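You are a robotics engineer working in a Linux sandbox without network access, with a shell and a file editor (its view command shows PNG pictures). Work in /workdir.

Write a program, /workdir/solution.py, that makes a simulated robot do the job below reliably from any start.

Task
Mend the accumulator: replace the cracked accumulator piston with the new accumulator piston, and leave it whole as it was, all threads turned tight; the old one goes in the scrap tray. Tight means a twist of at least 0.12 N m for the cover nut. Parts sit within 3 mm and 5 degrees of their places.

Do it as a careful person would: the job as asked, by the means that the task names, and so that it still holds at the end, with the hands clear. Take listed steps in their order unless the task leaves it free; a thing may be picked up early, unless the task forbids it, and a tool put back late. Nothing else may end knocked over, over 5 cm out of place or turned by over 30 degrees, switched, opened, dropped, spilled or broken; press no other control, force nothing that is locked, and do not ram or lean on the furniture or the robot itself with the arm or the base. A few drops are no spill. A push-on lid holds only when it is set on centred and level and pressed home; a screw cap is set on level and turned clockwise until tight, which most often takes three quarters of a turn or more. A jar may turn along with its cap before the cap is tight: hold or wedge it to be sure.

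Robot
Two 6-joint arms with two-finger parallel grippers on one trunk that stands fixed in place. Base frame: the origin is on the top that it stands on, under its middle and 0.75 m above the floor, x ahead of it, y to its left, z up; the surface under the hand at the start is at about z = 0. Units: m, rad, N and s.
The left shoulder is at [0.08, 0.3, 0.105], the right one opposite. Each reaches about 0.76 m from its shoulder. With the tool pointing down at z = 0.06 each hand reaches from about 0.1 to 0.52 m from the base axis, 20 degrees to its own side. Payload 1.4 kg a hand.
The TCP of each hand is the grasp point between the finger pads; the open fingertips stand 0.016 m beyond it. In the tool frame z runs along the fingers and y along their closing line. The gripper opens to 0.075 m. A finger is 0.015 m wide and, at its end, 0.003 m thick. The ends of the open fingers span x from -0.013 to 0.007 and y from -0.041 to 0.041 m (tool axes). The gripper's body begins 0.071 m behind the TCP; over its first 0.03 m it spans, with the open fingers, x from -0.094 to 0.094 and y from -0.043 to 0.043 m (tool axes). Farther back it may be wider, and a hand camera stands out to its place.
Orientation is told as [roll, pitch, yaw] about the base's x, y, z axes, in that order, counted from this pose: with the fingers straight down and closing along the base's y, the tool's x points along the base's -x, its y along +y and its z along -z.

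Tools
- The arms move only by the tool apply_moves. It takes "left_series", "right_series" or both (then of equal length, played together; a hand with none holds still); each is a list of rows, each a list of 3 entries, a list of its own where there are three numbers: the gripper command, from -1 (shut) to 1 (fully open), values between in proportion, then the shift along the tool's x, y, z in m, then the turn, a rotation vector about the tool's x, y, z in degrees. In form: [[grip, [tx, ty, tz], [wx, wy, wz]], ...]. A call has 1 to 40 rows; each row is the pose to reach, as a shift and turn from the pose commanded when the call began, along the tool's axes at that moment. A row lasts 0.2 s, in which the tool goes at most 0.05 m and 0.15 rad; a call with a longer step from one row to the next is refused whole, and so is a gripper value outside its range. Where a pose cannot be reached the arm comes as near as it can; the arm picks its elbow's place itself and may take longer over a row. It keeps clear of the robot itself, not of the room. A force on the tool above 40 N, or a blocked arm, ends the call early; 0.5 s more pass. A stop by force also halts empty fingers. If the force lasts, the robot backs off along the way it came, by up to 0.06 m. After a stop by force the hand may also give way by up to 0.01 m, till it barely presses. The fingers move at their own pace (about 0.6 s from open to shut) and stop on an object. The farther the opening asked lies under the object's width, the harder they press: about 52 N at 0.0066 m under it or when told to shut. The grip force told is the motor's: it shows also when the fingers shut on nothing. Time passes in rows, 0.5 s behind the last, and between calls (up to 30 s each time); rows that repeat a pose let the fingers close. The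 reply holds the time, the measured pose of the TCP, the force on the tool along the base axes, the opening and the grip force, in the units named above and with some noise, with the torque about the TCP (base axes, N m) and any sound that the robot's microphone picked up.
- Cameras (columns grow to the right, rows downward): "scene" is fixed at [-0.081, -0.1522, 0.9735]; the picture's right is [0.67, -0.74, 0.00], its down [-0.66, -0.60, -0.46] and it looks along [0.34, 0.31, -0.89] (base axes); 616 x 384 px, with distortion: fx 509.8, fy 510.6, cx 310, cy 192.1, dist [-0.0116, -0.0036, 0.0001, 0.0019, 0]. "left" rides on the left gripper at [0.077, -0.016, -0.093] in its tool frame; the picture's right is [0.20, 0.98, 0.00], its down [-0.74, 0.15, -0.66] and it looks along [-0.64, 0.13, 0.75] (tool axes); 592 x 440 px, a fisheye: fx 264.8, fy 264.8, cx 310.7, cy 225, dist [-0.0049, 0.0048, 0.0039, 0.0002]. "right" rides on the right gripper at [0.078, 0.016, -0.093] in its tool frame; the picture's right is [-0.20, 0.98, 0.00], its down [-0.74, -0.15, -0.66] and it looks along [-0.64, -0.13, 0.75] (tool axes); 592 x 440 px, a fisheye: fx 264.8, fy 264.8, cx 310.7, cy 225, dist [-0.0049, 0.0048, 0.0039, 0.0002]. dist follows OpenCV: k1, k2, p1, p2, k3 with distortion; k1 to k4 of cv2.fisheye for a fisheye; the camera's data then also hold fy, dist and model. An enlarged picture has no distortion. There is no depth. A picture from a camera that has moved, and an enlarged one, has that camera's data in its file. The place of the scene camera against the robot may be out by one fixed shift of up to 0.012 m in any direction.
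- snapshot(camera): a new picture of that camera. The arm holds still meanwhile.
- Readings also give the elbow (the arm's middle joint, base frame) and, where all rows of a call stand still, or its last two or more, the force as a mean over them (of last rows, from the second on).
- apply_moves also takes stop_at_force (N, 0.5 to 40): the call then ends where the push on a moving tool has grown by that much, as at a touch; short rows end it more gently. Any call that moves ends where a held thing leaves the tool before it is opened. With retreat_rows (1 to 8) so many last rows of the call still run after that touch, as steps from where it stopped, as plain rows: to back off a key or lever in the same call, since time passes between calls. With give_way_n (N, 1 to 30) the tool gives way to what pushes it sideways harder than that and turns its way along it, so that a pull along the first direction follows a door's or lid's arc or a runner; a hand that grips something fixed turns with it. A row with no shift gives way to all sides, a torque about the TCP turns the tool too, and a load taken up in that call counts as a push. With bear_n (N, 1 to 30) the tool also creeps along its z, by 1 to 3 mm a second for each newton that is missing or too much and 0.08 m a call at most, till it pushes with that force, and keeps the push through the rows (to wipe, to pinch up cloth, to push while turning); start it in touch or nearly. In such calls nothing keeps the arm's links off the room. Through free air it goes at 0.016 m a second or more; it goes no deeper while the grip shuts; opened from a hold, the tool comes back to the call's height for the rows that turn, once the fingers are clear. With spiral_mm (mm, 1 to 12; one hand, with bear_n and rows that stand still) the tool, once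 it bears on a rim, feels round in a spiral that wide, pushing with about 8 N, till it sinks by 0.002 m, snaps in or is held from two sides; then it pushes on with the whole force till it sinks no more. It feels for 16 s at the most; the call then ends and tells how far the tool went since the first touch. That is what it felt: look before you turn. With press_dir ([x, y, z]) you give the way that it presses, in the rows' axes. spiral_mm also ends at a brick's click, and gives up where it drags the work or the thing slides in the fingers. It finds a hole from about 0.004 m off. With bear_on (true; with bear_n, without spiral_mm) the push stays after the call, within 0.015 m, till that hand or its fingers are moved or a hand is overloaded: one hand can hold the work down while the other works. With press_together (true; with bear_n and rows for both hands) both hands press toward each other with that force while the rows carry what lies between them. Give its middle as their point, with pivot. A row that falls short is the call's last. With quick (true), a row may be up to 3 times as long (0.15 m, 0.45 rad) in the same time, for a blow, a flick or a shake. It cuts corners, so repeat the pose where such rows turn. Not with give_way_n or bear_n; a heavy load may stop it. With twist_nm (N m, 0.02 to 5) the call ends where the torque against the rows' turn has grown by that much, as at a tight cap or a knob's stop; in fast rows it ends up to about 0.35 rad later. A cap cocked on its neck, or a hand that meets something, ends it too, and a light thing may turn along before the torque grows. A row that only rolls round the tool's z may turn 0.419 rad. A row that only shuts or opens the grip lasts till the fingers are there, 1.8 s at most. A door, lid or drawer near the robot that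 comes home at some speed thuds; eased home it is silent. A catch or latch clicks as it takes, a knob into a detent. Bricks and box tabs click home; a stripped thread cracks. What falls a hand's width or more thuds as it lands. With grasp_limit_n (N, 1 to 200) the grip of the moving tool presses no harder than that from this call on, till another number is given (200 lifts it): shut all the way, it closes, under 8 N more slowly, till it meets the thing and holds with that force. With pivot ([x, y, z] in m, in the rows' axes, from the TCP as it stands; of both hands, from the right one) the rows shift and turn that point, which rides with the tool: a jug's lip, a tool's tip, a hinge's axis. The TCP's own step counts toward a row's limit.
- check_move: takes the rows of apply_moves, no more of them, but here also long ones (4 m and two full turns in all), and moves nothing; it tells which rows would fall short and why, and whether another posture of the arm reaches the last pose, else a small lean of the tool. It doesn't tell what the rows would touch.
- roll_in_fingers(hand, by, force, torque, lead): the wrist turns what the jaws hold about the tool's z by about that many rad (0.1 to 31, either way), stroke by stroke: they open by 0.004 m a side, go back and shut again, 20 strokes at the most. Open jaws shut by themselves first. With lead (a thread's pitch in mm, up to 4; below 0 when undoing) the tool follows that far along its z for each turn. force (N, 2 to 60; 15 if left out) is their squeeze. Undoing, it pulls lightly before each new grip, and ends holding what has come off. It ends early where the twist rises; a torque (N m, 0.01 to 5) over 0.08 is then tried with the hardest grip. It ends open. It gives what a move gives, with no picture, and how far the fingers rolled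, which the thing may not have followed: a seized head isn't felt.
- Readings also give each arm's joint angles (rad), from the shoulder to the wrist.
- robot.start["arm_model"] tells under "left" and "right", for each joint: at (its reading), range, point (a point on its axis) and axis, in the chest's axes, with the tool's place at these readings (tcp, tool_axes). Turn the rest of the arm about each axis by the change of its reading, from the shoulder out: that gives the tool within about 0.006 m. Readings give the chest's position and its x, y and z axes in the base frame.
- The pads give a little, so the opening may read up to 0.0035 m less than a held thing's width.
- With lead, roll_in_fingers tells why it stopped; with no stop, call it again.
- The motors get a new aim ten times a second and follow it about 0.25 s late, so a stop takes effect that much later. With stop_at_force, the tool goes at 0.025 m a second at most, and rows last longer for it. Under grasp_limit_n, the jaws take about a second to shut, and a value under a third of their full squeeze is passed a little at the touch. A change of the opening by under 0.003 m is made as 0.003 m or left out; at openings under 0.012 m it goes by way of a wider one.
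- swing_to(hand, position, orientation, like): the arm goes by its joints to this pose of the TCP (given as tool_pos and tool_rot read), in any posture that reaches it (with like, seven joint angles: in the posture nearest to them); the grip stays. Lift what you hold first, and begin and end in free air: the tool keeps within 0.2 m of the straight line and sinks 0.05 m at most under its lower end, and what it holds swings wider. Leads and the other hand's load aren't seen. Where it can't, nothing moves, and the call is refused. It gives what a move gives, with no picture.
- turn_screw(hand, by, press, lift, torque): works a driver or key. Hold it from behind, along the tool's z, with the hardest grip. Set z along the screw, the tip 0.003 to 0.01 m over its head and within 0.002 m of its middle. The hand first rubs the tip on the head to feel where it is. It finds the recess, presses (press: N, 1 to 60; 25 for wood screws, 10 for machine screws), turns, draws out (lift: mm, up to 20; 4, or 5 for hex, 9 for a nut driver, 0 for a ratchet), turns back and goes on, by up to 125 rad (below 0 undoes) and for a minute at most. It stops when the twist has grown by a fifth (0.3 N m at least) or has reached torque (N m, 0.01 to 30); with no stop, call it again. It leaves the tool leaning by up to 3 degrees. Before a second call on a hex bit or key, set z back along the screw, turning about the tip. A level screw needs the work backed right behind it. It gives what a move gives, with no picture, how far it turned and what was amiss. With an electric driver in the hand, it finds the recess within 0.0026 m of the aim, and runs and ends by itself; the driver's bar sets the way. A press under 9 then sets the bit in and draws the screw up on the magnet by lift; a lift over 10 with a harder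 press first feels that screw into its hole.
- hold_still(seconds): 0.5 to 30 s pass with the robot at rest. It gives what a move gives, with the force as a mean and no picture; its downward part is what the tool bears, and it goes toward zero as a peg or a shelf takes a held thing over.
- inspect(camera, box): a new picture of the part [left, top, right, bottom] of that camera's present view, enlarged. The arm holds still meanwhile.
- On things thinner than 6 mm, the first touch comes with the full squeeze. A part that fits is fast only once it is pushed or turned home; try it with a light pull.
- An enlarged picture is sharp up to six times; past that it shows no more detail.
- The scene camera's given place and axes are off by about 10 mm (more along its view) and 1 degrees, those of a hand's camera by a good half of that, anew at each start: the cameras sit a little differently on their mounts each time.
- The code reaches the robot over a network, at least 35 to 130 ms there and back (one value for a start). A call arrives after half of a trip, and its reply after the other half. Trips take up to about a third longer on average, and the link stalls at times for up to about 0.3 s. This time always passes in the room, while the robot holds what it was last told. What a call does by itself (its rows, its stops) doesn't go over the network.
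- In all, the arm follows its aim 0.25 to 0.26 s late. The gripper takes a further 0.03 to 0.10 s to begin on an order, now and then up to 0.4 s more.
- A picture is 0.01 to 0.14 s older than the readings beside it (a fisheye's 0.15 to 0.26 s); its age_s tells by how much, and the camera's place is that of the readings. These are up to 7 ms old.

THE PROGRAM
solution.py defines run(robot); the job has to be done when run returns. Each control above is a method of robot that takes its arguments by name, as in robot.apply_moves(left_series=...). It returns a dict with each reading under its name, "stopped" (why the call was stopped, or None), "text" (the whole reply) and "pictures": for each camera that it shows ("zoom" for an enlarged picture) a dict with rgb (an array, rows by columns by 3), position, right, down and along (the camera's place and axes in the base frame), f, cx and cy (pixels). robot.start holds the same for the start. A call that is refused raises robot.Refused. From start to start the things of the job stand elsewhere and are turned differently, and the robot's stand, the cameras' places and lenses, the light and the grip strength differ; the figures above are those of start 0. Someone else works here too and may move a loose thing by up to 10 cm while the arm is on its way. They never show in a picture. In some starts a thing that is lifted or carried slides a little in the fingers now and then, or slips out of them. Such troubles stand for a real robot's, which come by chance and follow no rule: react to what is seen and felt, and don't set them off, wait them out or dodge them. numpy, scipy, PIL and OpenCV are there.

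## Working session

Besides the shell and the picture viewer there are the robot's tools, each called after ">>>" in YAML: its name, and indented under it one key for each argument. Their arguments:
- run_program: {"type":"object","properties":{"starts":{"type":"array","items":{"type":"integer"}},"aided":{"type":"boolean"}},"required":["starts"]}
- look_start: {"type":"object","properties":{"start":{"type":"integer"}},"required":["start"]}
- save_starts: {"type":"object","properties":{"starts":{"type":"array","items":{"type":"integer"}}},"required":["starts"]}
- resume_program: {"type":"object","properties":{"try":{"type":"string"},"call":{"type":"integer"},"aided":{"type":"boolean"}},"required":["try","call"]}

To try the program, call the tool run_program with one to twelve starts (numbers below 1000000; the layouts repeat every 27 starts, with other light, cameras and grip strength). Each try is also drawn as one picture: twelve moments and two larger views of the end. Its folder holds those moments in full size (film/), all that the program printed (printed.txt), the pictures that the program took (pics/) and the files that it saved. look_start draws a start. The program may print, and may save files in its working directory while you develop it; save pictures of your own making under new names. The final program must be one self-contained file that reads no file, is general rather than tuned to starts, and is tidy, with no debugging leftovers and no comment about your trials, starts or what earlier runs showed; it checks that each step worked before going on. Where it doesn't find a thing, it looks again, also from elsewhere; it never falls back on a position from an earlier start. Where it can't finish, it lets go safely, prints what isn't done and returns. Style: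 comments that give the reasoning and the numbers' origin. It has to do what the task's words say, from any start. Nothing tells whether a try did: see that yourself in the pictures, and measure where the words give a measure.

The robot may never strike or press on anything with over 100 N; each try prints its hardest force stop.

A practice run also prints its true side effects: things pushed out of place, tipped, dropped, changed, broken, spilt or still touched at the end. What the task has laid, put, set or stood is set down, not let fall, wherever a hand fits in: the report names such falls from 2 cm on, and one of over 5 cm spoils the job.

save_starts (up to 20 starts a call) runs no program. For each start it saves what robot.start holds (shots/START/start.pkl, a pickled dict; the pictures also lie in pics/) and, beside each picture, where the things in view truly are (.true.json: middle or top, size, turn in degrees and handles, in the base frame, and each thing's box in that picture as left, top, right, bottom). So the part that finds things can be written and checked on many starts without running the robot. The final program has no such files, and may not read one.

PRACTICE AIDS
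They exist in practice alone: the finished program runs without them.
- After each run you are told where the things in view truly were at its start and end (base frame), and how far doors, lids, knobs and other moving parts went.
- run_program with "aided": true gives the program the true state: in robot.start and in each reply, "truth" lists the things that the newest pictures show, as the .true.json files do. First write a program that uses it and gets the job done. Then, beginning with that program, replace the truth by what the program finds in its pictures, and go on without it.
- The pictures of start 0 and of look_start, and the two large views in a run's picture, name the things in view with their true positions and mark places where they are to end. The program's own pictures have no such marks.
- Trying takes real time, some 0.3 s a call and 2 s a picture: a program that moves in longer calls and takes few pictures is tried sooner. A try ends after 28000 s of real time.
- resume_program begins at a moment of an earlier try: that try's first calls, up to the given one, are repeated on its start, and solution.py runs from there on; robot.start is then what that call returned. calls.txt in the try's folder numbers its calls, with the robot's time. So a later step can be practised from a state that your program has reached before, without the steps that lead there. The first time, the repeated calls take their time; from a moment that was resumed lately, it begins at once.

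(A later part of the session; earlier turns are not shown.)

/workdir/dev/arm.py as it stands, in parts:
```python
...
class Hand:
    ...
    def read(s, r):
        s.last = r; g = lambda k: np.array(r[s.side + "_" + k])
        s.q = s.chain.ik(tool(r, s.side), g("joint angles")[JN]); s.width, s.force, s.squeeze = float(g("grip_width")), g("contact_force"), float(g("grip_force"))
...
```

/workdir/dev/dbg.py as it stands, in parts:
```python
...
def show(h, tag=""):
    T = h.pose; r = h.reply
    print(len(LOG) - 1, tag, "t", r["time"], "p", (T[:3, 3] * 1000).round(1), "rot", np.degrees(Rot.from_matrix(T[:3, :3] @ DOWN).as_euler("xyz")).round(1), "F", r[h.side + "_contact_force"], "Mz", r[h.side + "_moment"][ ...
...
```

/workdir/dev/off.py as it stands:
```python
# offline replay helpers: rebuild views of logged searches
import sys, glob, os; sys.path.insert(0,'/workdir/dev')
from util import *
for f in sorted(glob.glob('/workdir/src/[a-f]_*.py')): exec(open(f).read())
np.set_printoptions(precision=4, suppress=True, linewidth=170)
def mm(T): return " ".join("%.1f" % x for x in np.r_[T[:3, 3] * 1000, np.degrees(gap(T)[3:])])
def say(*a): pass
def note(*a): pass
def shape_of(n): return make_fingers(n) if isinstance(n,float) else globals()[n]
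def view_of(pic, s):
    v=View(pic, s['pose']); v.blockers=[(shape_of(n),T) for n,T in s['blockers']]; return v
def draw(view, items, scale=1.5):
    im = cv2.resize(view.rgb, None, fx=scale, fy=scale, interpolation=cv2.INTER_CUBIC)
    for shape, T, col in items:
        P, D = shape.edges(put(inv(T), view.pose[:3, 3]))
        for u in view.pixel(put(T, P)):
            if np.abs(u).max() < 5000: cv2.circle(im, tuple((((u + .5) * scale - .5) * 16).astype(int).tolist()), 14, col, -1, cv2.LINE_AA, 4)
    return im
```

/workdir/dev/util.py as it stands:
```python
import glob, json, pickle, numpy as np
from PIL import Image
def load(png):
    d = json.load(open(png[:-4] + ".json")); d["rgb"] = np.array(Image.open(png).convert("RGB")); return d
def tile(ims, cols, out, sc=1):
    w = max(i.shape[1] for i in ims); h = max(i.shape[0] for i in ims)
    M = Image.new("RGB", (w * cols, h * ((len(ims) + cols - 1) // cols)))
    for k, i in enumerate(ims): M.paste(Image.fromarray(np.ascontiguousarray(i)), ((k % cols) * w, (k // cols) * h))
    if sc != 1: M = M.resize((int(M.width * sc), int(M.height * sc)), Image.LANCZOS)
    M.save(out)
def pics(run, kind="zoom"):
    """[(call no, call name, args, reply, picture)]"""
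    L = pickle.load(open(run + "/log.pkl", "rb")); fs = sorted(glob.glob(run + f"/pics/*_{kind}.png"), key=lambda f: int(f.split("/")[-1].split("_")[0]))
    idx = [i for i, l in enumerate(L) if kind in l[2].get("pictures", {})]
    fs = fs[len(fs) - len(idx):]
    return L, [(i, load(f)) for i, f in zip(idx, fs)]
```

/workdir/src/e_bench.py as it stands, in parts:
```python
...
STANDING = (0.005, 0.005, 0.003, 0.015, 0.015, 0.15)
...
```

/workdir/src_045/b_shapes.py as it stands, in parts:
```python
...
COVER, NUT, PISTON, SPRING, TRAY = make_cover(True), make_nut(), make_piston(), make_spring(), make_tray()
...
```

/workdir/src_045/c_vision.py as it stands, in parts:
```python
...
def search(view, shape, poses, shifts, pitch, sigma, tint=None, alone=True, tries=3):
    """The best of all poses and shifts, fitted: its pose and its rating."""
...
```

```bash
cd /workdir && cat src/d_arm.py; cat dev/x_drop3.py; cat dev/x_drop_lib.py
```

```text
# ---------------------------------------------------------------- one arm

JOINTS = [0, 1, 3, 4, 5, 6]             # the readings' third joint is a fixed one
# Friction holds each joint till its aim lies this far off (rad; measured by reversing each joint).
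STICK = np.array([0.006, 0.020, 0.012, 0.012, 0.0125, 0.012])
# A run-up: more than each joint's backlash of 0.005 rad, and some 6 mm downward for the hand.
RUN_UP = np.array([0.010, 0.010, 0.012, -0.022, 0.010, 0.010])
FULL = 0.075                            # the gripper's opening


class Stuck(Exception):
    """The job cannot go on; the text says why."""


class Beyond(Stuck):
    """This arm cannot do a thing, but the other one might."""


def read_tool(reply, side):
    return frame(Rot.from_euler("xyz", reply[side + "_tool_rot"]).as_matrix() @ DOWN, reply[side + "_tool_pos"])


class Chain:
    """An arm's kinematics, from the robot's own model of it."""

    def __init__(self, start, side):
        model = start["arm_model"][side]
        chest = frame(np.array(start["chest axes"]).T, start["chest position"])
        self.rest, self.range = np.array(model["at"])[JOINTS], np.array(model["range"])[JOINTS].T
        self.points = put(chest, np.array(model["point"])[JOINTS])
        self.axes = unit(np.array(model["axis"])[JOINTS]) @ chest[:3, :3].T
        U, _, V = np.linalg.svd(np.array(model["tool_axes"]).T)
        self.home, self.base = chest @ frame(U @ V, model["tcp"]), self.points[0, :2]

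    def links(self, q):
        """The tool's pose, with the point and the axis of each joint."""
        T, points, axes = np.eye(4), [], []
        turns = Rot.from_rotvec(self.axes * (q - self.rest)[:, None]).as_matrix()
        for p, a, R in zip(self.points, self.axes, turns):
            points.append(put(T, p))
            axes.append(T[:3, :3] @ a)
            T = T @ frame(R, p - R @ p)
        return T @ self.home, np.array(points), np.array(axes)

    def tool(self, q):
        return self.links(q)[0]

    def joints(self, T, q):
        """The joint angles near q that give the pose T, limits aside; None if there are none."""
        for _ in range(25):
            now, points, axes = self.links(q)
            miss = np.r_[T[:3, 3] - now[:3, 3], Rot.from_matrix(T[:3, :3] @ now[:3, :3].T).as_rotvec()]
            if np.abs(miss).max() < 1e-5:
                return q
            J = np.c_[np.cross(axes, now[:3, 3] - points), axes].T
            change = np.linalg.solve(J.T @ J + 1e-7 * np.eye(6), J.T @ miss)
            q = q + change * min(1, 0.4 / np.abs(change).max())
        return None

    def bearing(self, p):
        return azimuth(p[:2] - self.base)

    def span(self, p):
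        return np.linalg.norm(p[:2] - self.base)

    def polar(self, T):
        """Bearing, distance, height, lean (two parts) and roll: paths run straight in these."""
        b = self.bearing(T[:3, 3])
        R = turn(0, 0, -b) @ T[:3, :3] @ DOWN
        lean = unit(np.array([-R[1, 2], R[0, 2]])) * np.arccos(min(1, R[2, 2]))
        return np.r_[b, self.span(T[:3, 3]), T[2, 3], lean, yaw_of(frame(turn(*-lean, 0) @ R))]

    def cartesian(self, u):
        return frame(turn(0, 0, u[0]) @ turn(u[3], u[4], 0) @ turn(0, 0, u[5]) @ DOWN,
                     np.r_[self.base + u[1] * np.array([np.cos(u[0]), np.sin(u[0])]), u[2]])


class Hand:
    """Moves one arm to true poses.

    The joints truly stand at their readings plus an offset, which is learnt from pictures of the
    bolted-down accumulator. Each aim is put ahead of the wanted angle by the joint's friction and
    by its sag under load, which is learnt from where it comes to rest.
    """

    def __init__(self, robot, side):
        self.robot, self.side, self.chain = robot, side, Chain(robot.start, side)
        self.offset, self.sag, self.way = np.zeros((3, 6))
        self._read(robot.start)
        self.aim, self.opening = self.chain.tool(self.q), self.width
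        self.adrift, self.ready = True, False       # see settle(); ready once camera and offsets are measured
        self.lens, self.casts = robot.start["pictures"][side], []
        self.mount = inv(read_tool(robot.start, side)) @ camera_pose(self.lens)

    def _read(self, reply):
        self.reply = reply
        self.q = self.chain.joints(read_tool(reply, self.side), np.array(reply[self.side + "_joint angles"])[JOINTS])
        self.width = reply[self.side + "_grip_width"]

    @property
    def pose(self):
        return self.chain.tool(self.q + self.offset)

    def _joints(self, u):
        """The readings for a polar pose, or None where the wrist's pitch or the elbow forbids it."""
        guess = self.chain.rest.copy()
        guess[[0, 5]] = self.chain.axes[0, 2] * u[[0, 5]] * [1, -1]        # the two arms are mirrored
        q = self.chain.joints(self.chain.cartesian(u), guess)
        if q is not None:
            q = q - self.offset
            # Room is left for the friction's lead, and the elbow stays clear of being stretched.
            if q[3] < self.chain.range[1, 3] - 0.03 and q[2] > 0.3:
                return q
        return None

    def _solve(self, u):
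        """Far out and high up the fingers cannot point down: leans them outward as little as will do."""
        q, low, high = self._joints(u), 0.0, 0.9
        for _ in range(0 if q is not None else 8):
            lean = (low + high) / 2
            found = self._joints(u - [0, 0, 0, 0, lean, 0])
            q, low, high = (q, lean, high) if found is None else (found, low, lean)
        if q is None:
            raise Beyond("a place is out of the arm's reach")
        return q

    def _rows(self, poses):
        grip = float(np.clip(2 * self.opening / FULL - 1, -1, 1))
        rows, last = [], np.zeros(3)
        for T in poses:
            d = gap(inv(self.aim) @ T)
            other = d[3:] - 2 * np.pi * unit(d[3:])         # the same turn, past half a circle
            last = other if np.linalg.norm(other - last) < np.linalg.norm(d[3:] - last) else d[3:]
            rows.append([grip, d[:3].tolist(), np.degrees(last).tolist()])
        return {self.side + "_series": rows}

    def _send(self, aims, **options):
        """Plays poses as rows, split to a row's limits (0.05 m, 0.15 rad; thrice that if quick)."""
        limit = np.array([0.045, 0.135]) * (3 if options.get("quick") else 1)
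        poses = []
        for A, B in zip([self.aim] + aims, aims):
            d = gap(inv(A) @ B)
            n = max(1, int(np.ceil((np.linalg.norm(d.reshape(2, 3), axis=1) / limit).max())))
            poses += [A @ step(d * (k + 1) / n) for k in range(n)]
        for k in range(0, len(poses), 40):
            self._read(self.robot.apply_moves(**self._rows(poses[k:k + 40]), **options))
            self.aim = poses[k:k + 40][-1]
            if self.reply["stopped"] or "out of reach" in self.reply["text"]:
                self.aim, self.adrift = self.chain.tool(self.q), True
                return False
        return True

    def settle(self):
        """Rows count from the commanded pose, which a stop leaves known only roughly: sets it anew."""
        if self.adrift:
            aim, like = self._aim(self.q), np.insert(self.q, 2, 0).tolist()
            self._read(self.robot.swing_to(hand=self.side, position=aim[:3, 3].tolist(), like=like,
                                           orientation=Rot.from_matrix(aim[:3, :3] @ DOWN).as_euler("xyz").tolist()))
            self.aim, self.adrift = aim, False

    def _way(self, goals, pace, swing):
        """The polar poses along a way through goals, at most pace (m) and swing (rad) apart."""
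        way = [self.chain.polar(self.pose)]
        for goal in goals:
            a, b = way[-1], self.chain.polar(goal)
            d = b - a
            length = np.linalg.norm(d[:3] * [max(a[1], b[1]), 1, 1])
            n = int(np.ceil(max(length / pace, (abs(d[0] + d[5]) + 2 * np.linalg.norm(d[3:5])) / swing, 1e-6)))
            way += [a + d * (k + 1) / n for k in range(n)] + [b]    # the repeat keeps the corner
        return way

    def _path(self, goals, pace, swing):
        return np.array([self.q] + [self._solve(u) for u in self._way(goals, pace, swing)[1:]])

    def holds(self, T, lean=0.0):
        """Whether the arm takes that pose with no more than so much lean added."""
        return any(self._joints(self.chain.polar(T) - [0, 0, 0, 0, a, 0]) is not None for a in {0.0, lean})

    def poses(self, *goals):
        """The poses that the hand passes on its way through the goals."""
        return [self.chain.cartesian(u) for u in self._way(goals, 0.025, 0.2)]

    def can(self, *goals):
        """Whether the way through the goals is in reach and clear of the robot itself."""
        try:
            q = self._path(goals, 0.05, 0.3)[1:]
        except Beyond:
            return False
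        if ((q < self.chain.range[0]) | (q > self.chain.range[1])).any():
            return False
        # The aims stray from these poses by some mm. So the way is tried 8 mm nearer to the arm's
        # foot, and its end also about 1 cm farther out and to both sides.
        poses = [self.chain.cartesian(self.chain.polar(self.chain.tool(a)) - [0, 0.008, 0, 0, 0, 0])
                 for a in q[::-1 - len(q) // 37][::-1]]
        strays = [(0.025, 0, 0, 0, 0, 0), (-0.025, 0, 0, 0, 0, 0), (0, 0.027, -0.04, 0, 0, 0)]
        rows = self._rows(poses + [self.chain.tool(q[-1] + stray) for stray in strays])
        return "every row is in reach" in self.robot.check_move(**rows)["text"]

    def move(self, *goals, pace=0.03, swing=0.25, exact=False, **options):
        """Goes through the goals; False if it was stopped.

        An exact move ends with a short run-up from above, in which each joint always turns the same
        way. Friction and backlash then repeat, so that its miss can be learnt for the next one.
        """
        q = self._path(goals, pace, swing)
        if exact:
            q = np.r_[q[:-2], q[-1] - np.outer([1, 1, 1, 0.6, 0.3, 0], RUN_UP)]
        aims = []
        for before, angles in zip(q, q[1:]):
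            self.way = np.clip(self.way + (angles - before) / 0.0015, -1, 1)    # reverses within 3 mrad
            aims.append(self._aim(angles + self.way * STICK))
        if swing > 0.135:
            options["quick"] = True
        done = self._send(aims, **options)
        if done and exact:
            self.sag = np.clip(self.sag + 0.9 * (q[-1] - self.q), -0.04, 0.04)
        return done

    def _aim(self, q):
        return self.chain.tool(np.clip(q + self.sag, *(self.chain.range + [[0.004], [-0.004]])))

    def grip(self, opening):
        if opening != self.opening:
            self.opening = opening
            self._send([self.aim])

    def twist(self, angle):
        """Rolls the aim on, clockwise as seen from above, and holds it there for a steady reading."""
        self._send([self.aim @ flat(0, 0, 0, angle)] * 3)

    def correct(self, change):
        """Takes in that the hand truly lies at change @ pose."""
        self.offset = self.chain.joints(change @ self.pose, self.q + self.offset) - self.q

    def look(self, at, radius):
        """An enlarged picture of the space within radius of a point, by the fisheye's law."""
        d = put(inv(self.pose @ self.mount), at)
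        uv = self.lens["f"] * np.arctan2(np.linalg.norm(d[:2]), d[2]) * unit(d[:2]) + [self.lens["cx"], self.lens["cy"]]
        half, size = self.lens["f"] * np.arcsin(min(radius / np.linalg.norm(d), 0.6)), self.lens["rgb"].shape[1::-1]
        uv = np.clip(uv, half / 2, size - half / 2)
        part = np.clip([uv - half, uv + half], 0, size).astype(int).ravel().tolist()
        view = View(self.robot.inspect(camera=self.side, box=part)["pictures"]["zoom"], self.pose @ self.mount)
        self.casts.append(view.cast)
        view.cast = np.median(self.casts, axis=0)       # a close-up may show no table at all
        return view

    def calibrate(self):
        """The camera's given place is up to 20 mm off; the fingers that it sees tell where it is."""
        terms = []
        for opening in (FULL, 0.040, 0.014):
            self.grip(opening)
            view = self.look(put(self.pose, (-0.004, 0, -0.006)), 0.05)
            view.pose = self.mount
            terms.append((view, make_fingers(self.width)))
        shifts = lattice([0.028] * 3, 0.0014)
        scores = sum(rate(view, shape, [np.eye(4)], shifts, 0.0014)[0] for view, shape in terms)
        tool, match = fit(terms, np.eye(4), [0.008] * 3 + [0.006] * 3, frame(p=shifts[scores.argmax()]))
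        say("calibrate %.2f" % match, mm(tool))  #D
        if match > 0.8:
            self.mount = inv(tool) @ self.mount
        return match > 0.8

def drop(job, thing, place, lean, z, roll=np.pi / 2):
    hand = job.hand
    for r in (roll, -roll, 0):
        T = stance((*place[:2], z), hand.chain.bearing(np.array(place)) + r, lean)
        if hand.holds(T) and job.reaches(T): break
    else:
        say("NO DROP"); return
    job.travel(T)
    say("DROP", thing.name, mm(hand.pose @ job.held))
    hand.grip(0.075); hand.grip(0)
    job.check_load()
def trial(job, thing, place, lean, z, roll=np.pi / 2, then=None):
    once = [True]
    def put_away(t):
        if once: once.pop(); drop(job, t, place, lean, z, roll)
        (then or job.lay)(t)
    n = len(LOG)
    try:
        job.shift(thing, put_away); print("trial", thing.name, place, lean, "OK", len(LOG) - n); say("TRIAL OK")
    except (Stuck, Lost) as e:
        print("trial", thing.name, place, lean, "FAILED", e, len(LOG) - n); say("TRIAL FAILED", e)
        if job.load: job.lay(job.load)
def over(job, thing, dz, dx, dy, then=None):
    """Takes the part from its seat, lets it go so far above, and recovers; then puts it back."""
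    once = [True]
    def put_away(t):
        if once:
            once.pop(); hand = job.hand
            T = job.carrying(flat(dx, dy, dz) @ job.base @ t.seat, heading(hand.pose))
            hand.move(raised(hand.pose, max(0, T[2, 3] - hand.pose[2, 3])), T, pace=0.01, exact=True); job.reach(T, 0.001)
            say("DROP", t.name, dz, dx, dy); hand.grip(t.opening + 0.01); hand.grip(0.0001 + (0.02 if t.shape is not NUT else 0)); hand.width = 0; job.check_load()
        then(t)
    n = len(LOG)
    try:
        job.shift(thing, put_away); print("trial", thing.name, dz, dx, dy, "OK", len(LOG) - n); say("TRIAL OK"); return True
    except (Stuck, Lost) as e:
        print("trial", thing.name, dz, dx, dy, "FAILED", e, len(LOG) - n); say("TRIAL FAILED", e); return False
def main(robot):
    job = thaw(robot, STATE)
    back = lambda mouth: lambda part: job.fit_part(part, mouth)
    for a in [(0.03, 0, 0), (0.045, 0.002, 0), (0.045, 0.0, 0.006), (0.045, 0.015, 0.01)]:
        if not over(job, job.cover, *a, back(STUD_TOP)): break
    stage("end", job)
def drop(job, thing, place, lean, z, roll=np.pi / 2):
    hand = job.hand
    for r in (roll, -roll, 0):
        T = stance((*place[:2], z), hand.chain.bearing(np.array(place)) + r, lean)
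        if hand.holds(T) and job.reaches(T): break
    else:
        say("NO DROP"); return
    job.travel(T)
    say("DROP", thing.name, mm(hand.pose @ job.held))
    hand.grip(0.075); hand.grip(0)
    job.check_load()
def trial(job, thing, place, lean, z, roll=np.pi / 2, then=None):
    once = [True]
    def put_away(t):
        if once: once.pop(); drop(job, t, place, lean, z, roll)
        (then or job.lay)(t)
    n = len(LOG)
    try:
        job.shift(thing, put_away); print("trial", thing.name, place, lean, "OK", len(LOG) - n); say("TRIAL OK")
    except (Stuck, Lost) as e:
        print("trial", thing.name, place, lean, "FAILED", e, len(LOG) - n); say("TRIAL FAILED", e)
        if job.load: job.lay(job.load)
```

```bash
cd /workdir && grep -n "DROP\|TRIAL\|==" runs/046_start38/trace.txt | head -40; awk '/DROP/{n++} n==3' runs/046_start38/trace.txt | head -40; ls runs/046_start38; ls runs/046_start38/pics | sed -n 1,400p | tr '\n' ' ' | cut -c1-1500
```

```text
1:388 == take cover t 700.4
13:399 == put cover t 715.9
14:401 DROP cover 0.03 0 0
15:403 == lost cover t 722.0
20:406 == take cover t 726.0
26:418 == put cover t 743.5
42:432 TRIAL OK
43:432 == take cover t 760.5
49:445 == put cover t 779.5
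50:449 DROP cover 0.045 0.002 0
51:451 == lost cover t 789.3
55:454 == take cover t 792.8
61:464 == put cover t 806.5
76:478 TRIAL OK
77:478 == take cover t 824.0
83:489 == put cover t 839.7
84:491 DROP cover 0.045 0.0 0.006
85:493 == lost cover t 846.0
90:496 == take cover t 849.6
143:583 == take cover t 970.7
170:618 == take cover t 1036.8
197:652 == take cover t 1099.8
224:686 == take cover t 1166.8
251:720 == take cover t 1230.4
278:753 TRIAL FAILED the cover did not get there in seven goes
279:753 == end t 1292.8
491 DROP cover 0.045 0.0 0.006
493 == lost cover t 846.0
494       leeway 0.00/0.85 0.0 3.0 146.5 0.0 0.0 0.0
496          true accumulator cover [249, 87, 89] -89.0 7
496       sight 0.54/0.49 0.6 -0.0 0.0 -0.2 -0.1 -0.1
496       seat cover 0.10/1.00 -0.1 0.1 -0.8 -0.0 -0.1 0.0
496 == take cover t 849.6
498       leeway 0.00/1.00 0.0 3.0 149.1 0.0 0.0 0.0
500       spot cover 20 0.19/0.51 211.2 107.9 0.2 -0.0 0.2 17.7
500       spot cover 120 0.23/0.61 214.5 120.9 0.4 -0.0 -0.0 2.8
501       leeway 0.00/0.61 0.0 3.0 151.8 0.0 0.0 0.0
503       spot cover 60 0.25/0.67 204.7 110.0 6.4 -0.1 -0.3 12.9
503       spot cover 60 0.46/0.93 225.0 87.3 56.3 -0.2 -0.1 -1.9
503       spot cover 60 0.59/0.94 225.4 87.8 68.1 -0.6 -0.4 0.7
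503       spot cover 60 0.63/0.92 224.4 88.2 73.6 -1.2 0.3 1.7
504       leeway 0.00/0.92 0.0 3.0 119.4 0.0 0.0 0.0
506       spot cover 120 0.20/0.82 341.6 78.5 1.6 0.0 -0.1 -43.4
507       leeway 0.00/0.82 0.0 3.0 118.8 0.0 0.0 0.0
509       spot cover 120 0.29/1.00 0.3 -12.5 4.1 -0.2 -0.0 29.2
510       leeway 0.00/1.00 0.0 3.0 101.8 0.0 0.0 0.0
512       spot cover 120 0.26/0.69 288.9 94.1 1.0 -0.0 -0.2 21.9
513       leeway 0.00/0.69 0.0 3.0 104.6 0.0 0.0 0.0
515       spot cover 120 0.26/0.70 135.9 -176.2 -1.3 0.2 0.3 6.7
516       leeway 0.00/0.70 0.0 3.0 39.7 0.0 0.0 0.0
518       spot cover 120 0.21/0.64 277.4 63.1 0.4 0.1 0.1 -13.9
519       leeway 0.00/0.64 0.0 3.0 33.2 0.0 0.0 0.0
521       spot cover 120 0.26/0.18 385.7 254.7 0.4 -0.0 0.0 9.2
522       leeway 0.00/0.18 0.0 3.0 39.8 0.0 0.0 0.0
524       spot cover 120 0.20/0.41 378.6 302.9 -0.6 -0.4 -0.0 20.8
525       leeway 0.00/0.41 0.0 3.0 39.4 0.0 0.0 0.0
527       spot cover 120 0.17/0.91 325.3 563.5 1.9 0.4 0.4 -53.5
528       leeway 0.00/0.91 0.0 3.0 30.9 0.0 0.0 0.0
530       spot cover 120 0.24/0.51 437.0 355.6 -1.2 0.2 -0.0 -2.9
534       leeway 0.00/0.51 0.0 4.0 235.5 0.0 0.0 0.0
540 calibrate 0.99 5.7 -3.7 -2.2 -0.5 0.2 0.4
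542       leeway 0.00/0.51 0.0 3.0 235.5 0.0 0.0 0.0
544       discover 0.38/0.97 237.7 -545.7 -32.0 0.0 -1.1 3.4
546       leeway 0.00/0.99 0.0 4.0 205.9 0.0 0.0 0.0
548       discover 0.36/0.71 518.4 -342.6 -10.7 2.4 7.7 9.2
550       leeway 0.00/0.72 0.0 4.0 204.5 0.0 0.0 0.0
calls.txt
film
film.png
log.pkl
pics
printed.txt
solution.py
states.pkl
trace.txt
433_zoom.json 433_zoom.png 437_zoom.json 437_zoom.png 439_zoom.json 439_zoom.png 451_zoom.json 451_zoom.png 454_zoom.json 454_zoom.png 457_zoom.json 457_zoom.png 467_zoom.json 467_zoom.png 471_zoom.json 471_zoom.png 474_zoom.json 474_zoom.png 478_zoom.json 478_zoom.png 481_zoom.json 481_zoom.png 485_zoom.json 485_zoom.png 501_zoom.json 501_zoom.png 504_zoom.json 504_zoom.png 506_zoom.json 506_zoom.png 514_zoom.json 514_zoom.png 518_zoom.json 518_zoom.png 522_zoom.json 522_zoom.png 526_zoom.json 526_zoom.png 529_zoom.json 529_zoom.png 531_zoom.json 531_zoom.png 544_zoom.json 544_zoom.png 548_zoom.json 548_zoom.png 551_zoom.json 551_zoom.png 555_zoom.json 555_zoom.png 558_zoom.json 558_zoom.png 561_zoom.json 561_zoom.png 564_zoom.json 564_zoom.png 567_zoom.json 567_zoom.png 570_zoom.json 570_zoom.png 573_zoom.json 573_zoom.png 576_zoom.json 576_zoom.png 579_zoom.json 579_zoom.png 586_zoom.json 586_zoom.png 588_zoom.json 588_zoom.png 590_zoom.json 590_zoom.png 594_zoom.json 594_zoom.png 595_zoom.json 595_zoom.png 598_zoom.json 598_zoom.png 599_zoom.json 599_zoom.png 602_zoom.json 602_zoom.png 603_zoom.json 603_zoom.png 606_zoom.json 606_zoom.png 607_zoom.json 607_zoom.png 610_zoom.json 610_zoom.png 611_zoom.json 611_zoom.png 614_zoom.json 614_zoom.png 615_zoom.json 615_zoom.png 618_zoom.json 618_zoom.png 621_zoom.json 621_zoom.png 625_zoom.json 625_zoom.png 628_zoom.json 628_zoom.png 631_zoom.json 631_zoom.png 634_zoom.json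 634_zoom.png 638_zoom.json 638_zoom.png 641_zoom.json 6
```

```bash
cd /workdir && cat dev/show.py dev/offjob.py dev/dbg2.py dev/ed.py
```

```text
exec(open('/workdir/dev/lib.py').read())
run='runs/'+sys.argv[1]; want=[int(x) for x in sys.argv[2].split(',')]
L,P=pics(run); P=dict(P)
ims=[]
for i in want:
    im=P[i]['rgb'].copy(); cv2.putText(im,str(i),(5,25),0,0.8,(0,255,0),2); ims.append(im)
tile(ims,int(sys.argv[3]) if len(sys.argv)>3 else 3,'v/show.png',float(sys.argv[4]) if len(sys.argv)>4 else 0.8)
exec(open('/workdir/dev/off.py').read())
_s=open('/workdir/dev/dbg2.py').read()
exec(_s[_s.index('def freeze'):_s.index('STATES = {}')])
def job_of(run, k=0):
    st=pickle.load(open(f'/workdir/runs/{run}/states.pkl','rb'))
    key=k if k in st else sorted(st)[k]
    return thaw(None, st[key][1])

# ---- development aids
import pickle, traceback, time as _time
np.set_printoptions(precision=4, suppress=True, linewidth=160)
LOG, TRACE, CALL0, SHOWN = [], open("trace.txt", "w"), 0, 0
def mm(T): return " ".join("%.1f" % x for x in np.r_[T[:3, 3] * 1000, np.degrees(gap(T)[3:])])
def say(*a): print(len(LOG) - 1 + CALL0, *a, file=TRACE, flush=True)
def note(tag, rating, T):
    say("     ", tag, "%.2f/%.2f" % (rating, SHOWN), mm(T)); LOG[-1][2].setdefault("notes", []).append((tag, rating, T))
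def freeze(job):
    def enc(o):
        if isinstance(o, Shape): return ("#shape", [k for k in ("NUT", "COVER", "SPRING", "PISTON", "TRAY") if globals()[k] is o][0])
        if callable(o): return ("#shape", o.__name__)
        if isinstance(o, Thing): return ("#thing", job.things.index(o))
        if isinstance(o, Hand): return ("#hand", o.side)
        if isinstance(o, dict): return ("#dict", [(enc(k), enc(v)) for k, v in o.items()])
        if isinstance(o, list): return [enc(x) for x in o]
        return o
    hands = {h.side: {k: ({a: b for a, b in v.items() if a != "pictures"} if k == "reply" else {**v, "rgb": np.zeros(v["rgb"].shape[:2] + (0,))} if k == "lens" else v.__dict__ if k == "chain" else v) for k, v in h.__dict__.items() if k != "robot"} for h in job.hands}
    return pickle.dumps((enc({k: v for k, v in job.__dict__.items() if k not in ("cells", "robot")}), [enc(t.__dict__) for t in job.things], hands))
def thaw(robot, data):
    state, things, hands = pickle.loads(data); H = {}
    for side, d in hands.items():
        h = H[side] = Hand.__new__(Hand); h.__dict__.update(d); h.robot = robot; h.chain = Chain.__new__(Chain); h.chain.__dict__.update(d["chain"])
    keep = globals()["Hand"]; globals()["Hand"] = lambda r, s: H[s]; job = Job(robot); globals()["Hand"] = keep; T = list(job.things)
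    def dec(o):
        if isinstance(o, tuple) and o and isinstance(o[0], str) and o[0][0] == "#":
            return globals()[o[1]] if o[0] == "#shape" else T[o[1]] if o[0] == "#thing" else H[o[1]] if o[0] == "#hand" else {dec(k): dec(v) for k, v in o[1]}
        if isinstance(o, list): return [dec(x) for x in o]
        return o
    for t, d in zip(T, things):
        d = dec(d); t.__dict__.update({k: v for k, v in d.items() if k in ("pose", "fitted", "level")})
    job.__dict__.update(dec(state))
    return job
STATES = {}
def stage(tag, job):
    t = next((l[2]["time"] for l in LOG[::-1] if "time" in l[2]), 0)
    say("==", tag, "t", t); STATES[len(LOG) - 1 + CALL0] = (tag, freeze(job)); pickle.dump(STATES, open("states.pkl", "wb"))
class Rec:
    def __init__(s, r):
        s._r = r; s.start = r.start; s.Refused = r.Refused; LOG.append(("start", {}, s._strip(r.start))); s.last = {}
    def _strip(s, d):
        return {k: ({c: {a: b for a, b in p.items() if a != "rgb"} for c, p in v.items()} if k == "pictures" else v) for k, v in d.items()}
    def __getattr__(s, n):
        def f(**kw):
            try:
                r = getattr(s._r, n)(**kw)
            except s.Refused as e:
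                LOG.append((n, kw, {"refused": str(e)})); say("   !! refused", n, e); raise
            LOG.append((n, kw, s._strip(r)))
            for l in r["text"].split("\n"):
                if n != "check_move" and any(k in l for k in ("out of reach", "stopped", "sound", "heard")) or (n == "swing_to" and ":" not in l[:22]): say("   !!", l[:170])
            ts = [t for t in r.get("truth") or [] if "centre" in t and any(k in t["name"] for k in ("accumulator", "nut", "narrow", "tray"))]
            new = {(t["name"], tuple(t["centre"]), t["yaw"], t["tilt"]) for t in ts}
            if n == "inspect":
                for k in sorted(new - set(s.last)): say("         true", k[0], (np.array(k[1]) * 1000).round().astype(int).tolist(), k[2], k[3]); s.last[k] = 1
            return r
        return f
_look = Hand.look
def _look2(self, at, radius):
    v = _look(self, at, radius); LOG[-1][2].update(cast=v.cast, view=v.pose, hand=self.pose, width=self.width); return v
Hand.look = _look2
_fingers = make_fingers
def make_fingers(w):
    s = _fingers(w); s.w = w; return s
def shape_name(s): return getattr(s, "w", None) if hasattr(s, "w") else [k for k in ("NUT", "COVER", "SPRING", "PISTON", "TRAY", "STEM", "BOSS", "OPEN_BODY", "CLOSED_BODY", "LEAFLET", "PLATE") if globals()[k] is s][0]
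_search = search
def search(view, shape, poses, shifts, pitch, sigma, tint=None, alone=True, tries=3):
    T, r = _search(view, shape, poses, shifts, pitch, sigma, tint, alone, tries)
    pts = put(T, view.outline(shape, T)[0]); global SHOWN; SHOWN = view.shows(pts).mean() if len(pts) else 0
    LOG[-1][2].setdefault("searches", []).append(dict(pose=view.pose, blockers=[(shape_name(s), B) for s, B in view.blockers], shape=shape_name(shape), poses=poses, shifts=shifts.astype(np.float32) if len(shifts) < 40000 else None, pitch=pitch, sigma=sigma, tint=tint and tint.__name__, alone=alone, tries=tries, T=T, rating=r, shown=SHOWN))
    return T, r
_run = run
def run(robot):
    try:
        main(Rec(robot))
    except Exception:
        print(traceback.format_exc()[-900:]); say(traceback.format_exc())
    finally:
        pickle.dump(LOG, open("log.pkl", "wb")); TRACE.close()
def main(robot): _run(robot)
def sub(p, *pairs):
    s=open(p).read()
    for a,b in zip(pairs[::2],pairs[1::2]):
        assert s.count(a)==1,(p,a,s.count(a))
        s=s.replace(a,b)
    open(p,'w').write(s)
def cut(p,a,b,new):
    s=open(p).read(); i=s.index(a); j=s.index(b,i); open(p,'w').write(s[:i]+new+s[j:])
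A_,B_,C_,D_,E_,F_=['/workdir/src/'+n+'.py' for n in 'a_geom b_shapes c_vision d_arm e_bench f_job'.split()]
```

```bash
cd /workdir && python3 - <<'E'
exec(open('/workdir/dev/lib.py').read())
L,P=pics('runs/046_start38')
print([i for i,_ in P][:60])
E
python3 dev/show.py 046_start38 108,112,115 3 0.8
```

```text
[0, 4, 6, 18, 21, 24, 33, 37, 40, 44, 47, 51, 66, 69, 71, 79, 83, 86, 90, 93, 95, 108, 112, 115, 118, 121, 124, 127, 130, 133, 136, 139, 142, 148, 150, 152, 156, 157, 160, 161, 164, 165, 168, 169, 172, 173, 176, 177, 180, 183, 186, 189, 192, 195, 199, 202, 205, 208, 211, 214]
```

View /workdir/v/show.png

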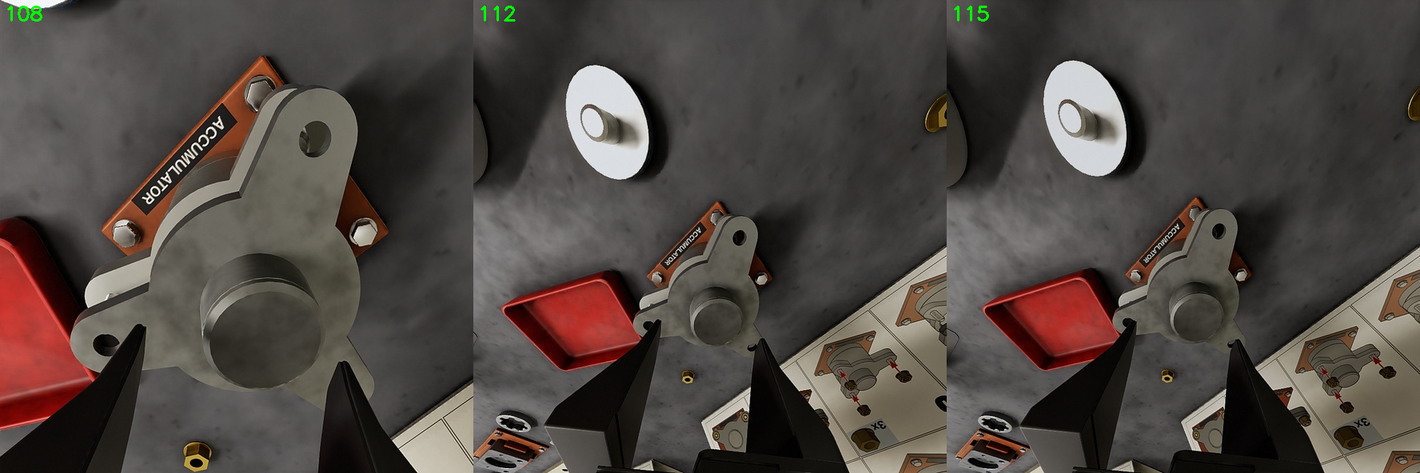

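```bash
cd /workdir && cat dev/off.py; cat dev/lib.py | head -40
```

```text
# offline replay helpers: rebuild views of logged searches
import sys, glob, os; sys.path.insert(0,'/workdir/dev')
from util import *
for f in sorted(glob.glob('/workdir/src/[a-f]_*.py')): exec(open(f).read())
np.set_printoptions(precision=4, suppress=True, linewidth=170)
def mm(T): return " ".join("%.1f" % x for x in np.r_[T[:3, 3] * 1000, np.degrees(gap(T)[3:])])
def say(*a): pass
def note(*a): pass
def shape_of(n): return make_fingers(n) if isinstance(n,float) else globals()[n]
def view_of(pic, s):
    v=View(pic, s['pose']); v.blockers=[(shape_of(n),T) for n,T in s['blockers']]; return v
def draw(view, items, scale=1.5):
    im = cv2.resize(view.rgb, None, fx=scale, fy=scale, interpolation=cv2.INTER_CUBIC)
    for shape, T, col in items:
        P, D = shape.edges(put(inv(T), view.pose[:3, 3]))
        for u in view.pixel(put(T, P)):
            if np.abs(u).max() < 5000: cv2.circle(im, tuple((((u + .5) * scale - .5) * 16).astype(int).tolist()), 14, col, -1, cv2.LINE_AA, 4)
    return im
import sys, glob; sys.path.insert(0,'/workdir/dev')
from util import *
for f in sorted(glob.glob('/workdir/src/[a-d]_*.py')): exec(open(f).read())
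np.set_printoptions(precision=4, suppress=True, linewidth=170)
def mm(T): return (T[:3, 3] * 1000).round(1).tolist() + np.degrees(gap(T)[3:]).round(1).tolist()
def draw(view, items, scale=1.5, crop=None):
    im = cv2.resize(view.rgb, None, fx=scale, fy=scale, interpolation=cv2.INTER_CUBIC)
    for shape, T, col in items:
        P, D = shape.edges(put(inv(T), view.pose[:3, 3]))
        for u in view.pixel(put(T, P)):
            if np.abs(u).max() < 5000: cv2.circle(im, tuple((((u + .5) * scale - .5) * 16).astype(int).tolist()), 14, col, -1, cv2.LINE_AA, 4)
    if crop is not None:
        u, r = (np.array(crop[0]) * scale).astype(int), int(crop[1] * scale); im = np.pad(im, ((r, r), (r, r), (0, 0)))[u[1]:u[1] + 2 * r, u[0]:u[0] + 2 * r]
    return im
def last_reading(L, i, side='left'):
    while side + '_tool_pos' not in L[i][2]: i -= 1
    return L[i][2]
def chain_of(start, side='left'): return Chain(pickle.load(open(f'/workdir/shots/{start}/start.pkl','rb')), side)
def pose_at(ch, L, i, offset, side='left'):
    r = last_reading(L, i, side); return ch.tool(ch.joints(read_tool(r, side), np.array(r[side + '_joint angles'])[JOINTS]) + offset), r[side + '_grip_width']
```

```bash
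cd /workdir && cat > dev/t_perch.py <<'E'
exec(open('/workdir/dev/off.py').read())
L,P=pics('runs/046_start38'); P=dict(P)
ims=[]
for i in sorted(P):
    for s in L[i][2].get('searches',[]):
        if s['shape']=='COVER' and not s['alone'] and s['poses'][0][2,3]>0.05:
            v=view_of(P[i],s); v.cast=L[i][2]['cast']
            out=[]
            for sig in (STANDING,(0.005,0.005,0.005,0.06,0.06,0.15),(0.005,0.005,0.005,0.12,0.12,0.15)):
                T,r=search(v,COVER,s['poses'],s['shifts'],s['pitch'],sig,grey,False)
                out.append("%.2f %s"%(r,mm(T)))
            print(i,'%.3f'%s['poses'][0][2,3],' | '.join(out))
            if i==115: ims.append(draw(v,[(COVER,T,(0,255,0))],1.5))
tile(ims,3,'v/show.png',0.8)
E
python3 dev/t_perch.py
```

```text
115 0.052 0.46 225.0 87.3 56.3 -0.2 -0.1 -1.9 | 0.63 224.2 87.8 71.8 -2.9 0.6 0.6 | 0.63 224.3 87.7 71.3 -3.4 0.5 0.5
115 0.059 0.59 225.4 87.8 68.1 -0.6 -0.4 0.7 | 0.78 223.8 87.7 74.1 -6.0 3.8 0.8 | 0.78 223.8 87.7 74.1 -6.1 3.9 0.8
115 0.072 0.63 224.4 88.2 73.6 -1.2 0.3 1.7 | 0.78 223.7 87.7 74.3 -6.0 3.8 0.8 | 0.78 223.7 87.7 74.3 -6.1 3.9 0.8
202 0.052 0.43 218.4 84.1 47.4 -0.4 0.0 0.4 | 0.44 218.6 85.2 45.4 -0.6 -0.8 0.5 | 0.44 218.6 85.1 45.4 -0.8 -0.9 0.5
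202 0.059 0.51 220.5 92.8 68.2 0.1 -0.0 0.5 | 0.73 219.1 90.0 75.6 -6.0 3.5 0.9 | 0.73 219.1 89.9 75.7 -6.1 3.5 0.9
202 0.072 0.57 219.6 90.7 72.0 -0.5 0.3 0.8 | 0.73 219.1 89.9 75.8 -6.1 3.5 0.9 | 0.72 219.1 89.9 75.8 -6.2 3.5 0.9
236 0.052 0.45 225.4 87.4 55.9 -0.3 -0.1 -2.1 | 0.63 225.1 87.9 69.5 -1.8 -0.5 0.6 | 0.61 225.0 87.9 69.7 -1.9 -0.4 0.6
236 0.059 0.61 225.6 87.9 68.2 -0.6 -0.6 0.7 | 0.77 224.0 87.8 74.3 -6.0 3.5 0.9 | 0.77 224.0 87.8 74.3 -6.1 3.6 0.8
236 0.072 0.67 224.5 88.3 73.7 -1.4 0.5 1.6 | 0.77 223.9 87.9 74.5 -6.0 3.6 0.9 | 0.77 223.9 87.8 74.5 -6.1 3.6 0.8
270 0.052 0.42 218.5 83.8 47.1 -0.5 0.0 0.5 | 0.44 218.4 84.8 42.8 1.3 1.5 0.6 | 0.38 218.5 85.0 42.5 1.6 1.4 0.7
270 0.059 0.52 220.3 92.4 68.4 0.2 0.3 0.6 | 0.69 219.1 89.6 75.5 -6.1 3.6 0.9 | 0.69 219.1 89.6 75.5 -6.1 3.6 0.9
270 0.072 0.52 219.6 90.5 71.7 -0.3 0.5 0.8 | 0.69 219.1 89.6 75.6 -6.1 3.6 0.9 | 0.69 219.1 89.5 75.6 -6.2 3.6 0.9
304 0.052 0.44 224.8 87.2 55.7 -0.1 -0.0 -2.3 | 0.60 224.4 87.7 70.1 -2.3 -0.2 0.4 | 0.77 223.6 87.6 74.2 -6.3 3.7 0.6
304 0.059 0.59 224.9 87.8 69.0 -0.5 -0.4 0.5 | 0.77 223.6 87.6 74.3 -6.2 3.7 0.7 | 0.77 223.6 87.6 74.3 -6.3 3.7 0.6
304 0.072 0.62 223.7 88.0 72.7 -0.7 0.7 0.8 | 0.76 223.5 87.7 74.5 -6.2 3.7 0.7 | 0.77 223.5 87.6 74.4 -6.3 3.8 0.6
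338 0.052 0.45 219.3 84.5 47.1 -0.6 -0.0 0.3 | 0.40 219.0 84.9 42.8 0.8 3.4 0.3 | 0.40 218.9 85.0 42.7 0.7 3.9 0.3
338 0.059 0.50 221.4 93.2 68.0 0.2 0.0 0.5 | 0.72 219.9 90.3 75.5 -6.0 3.4 0.8 | 0.72 219.9 90.3 75.5 -6.1 3.4 0.8
338 0.072 0.59 220.3 90.8 73.0 -1.2 0.8 0.8 | 0.72 219.9 90.3 75.6 -6.0 3.4 0.8 | 0.72 219.9 90.2 75.7 -6.1 3.4 0.8
```

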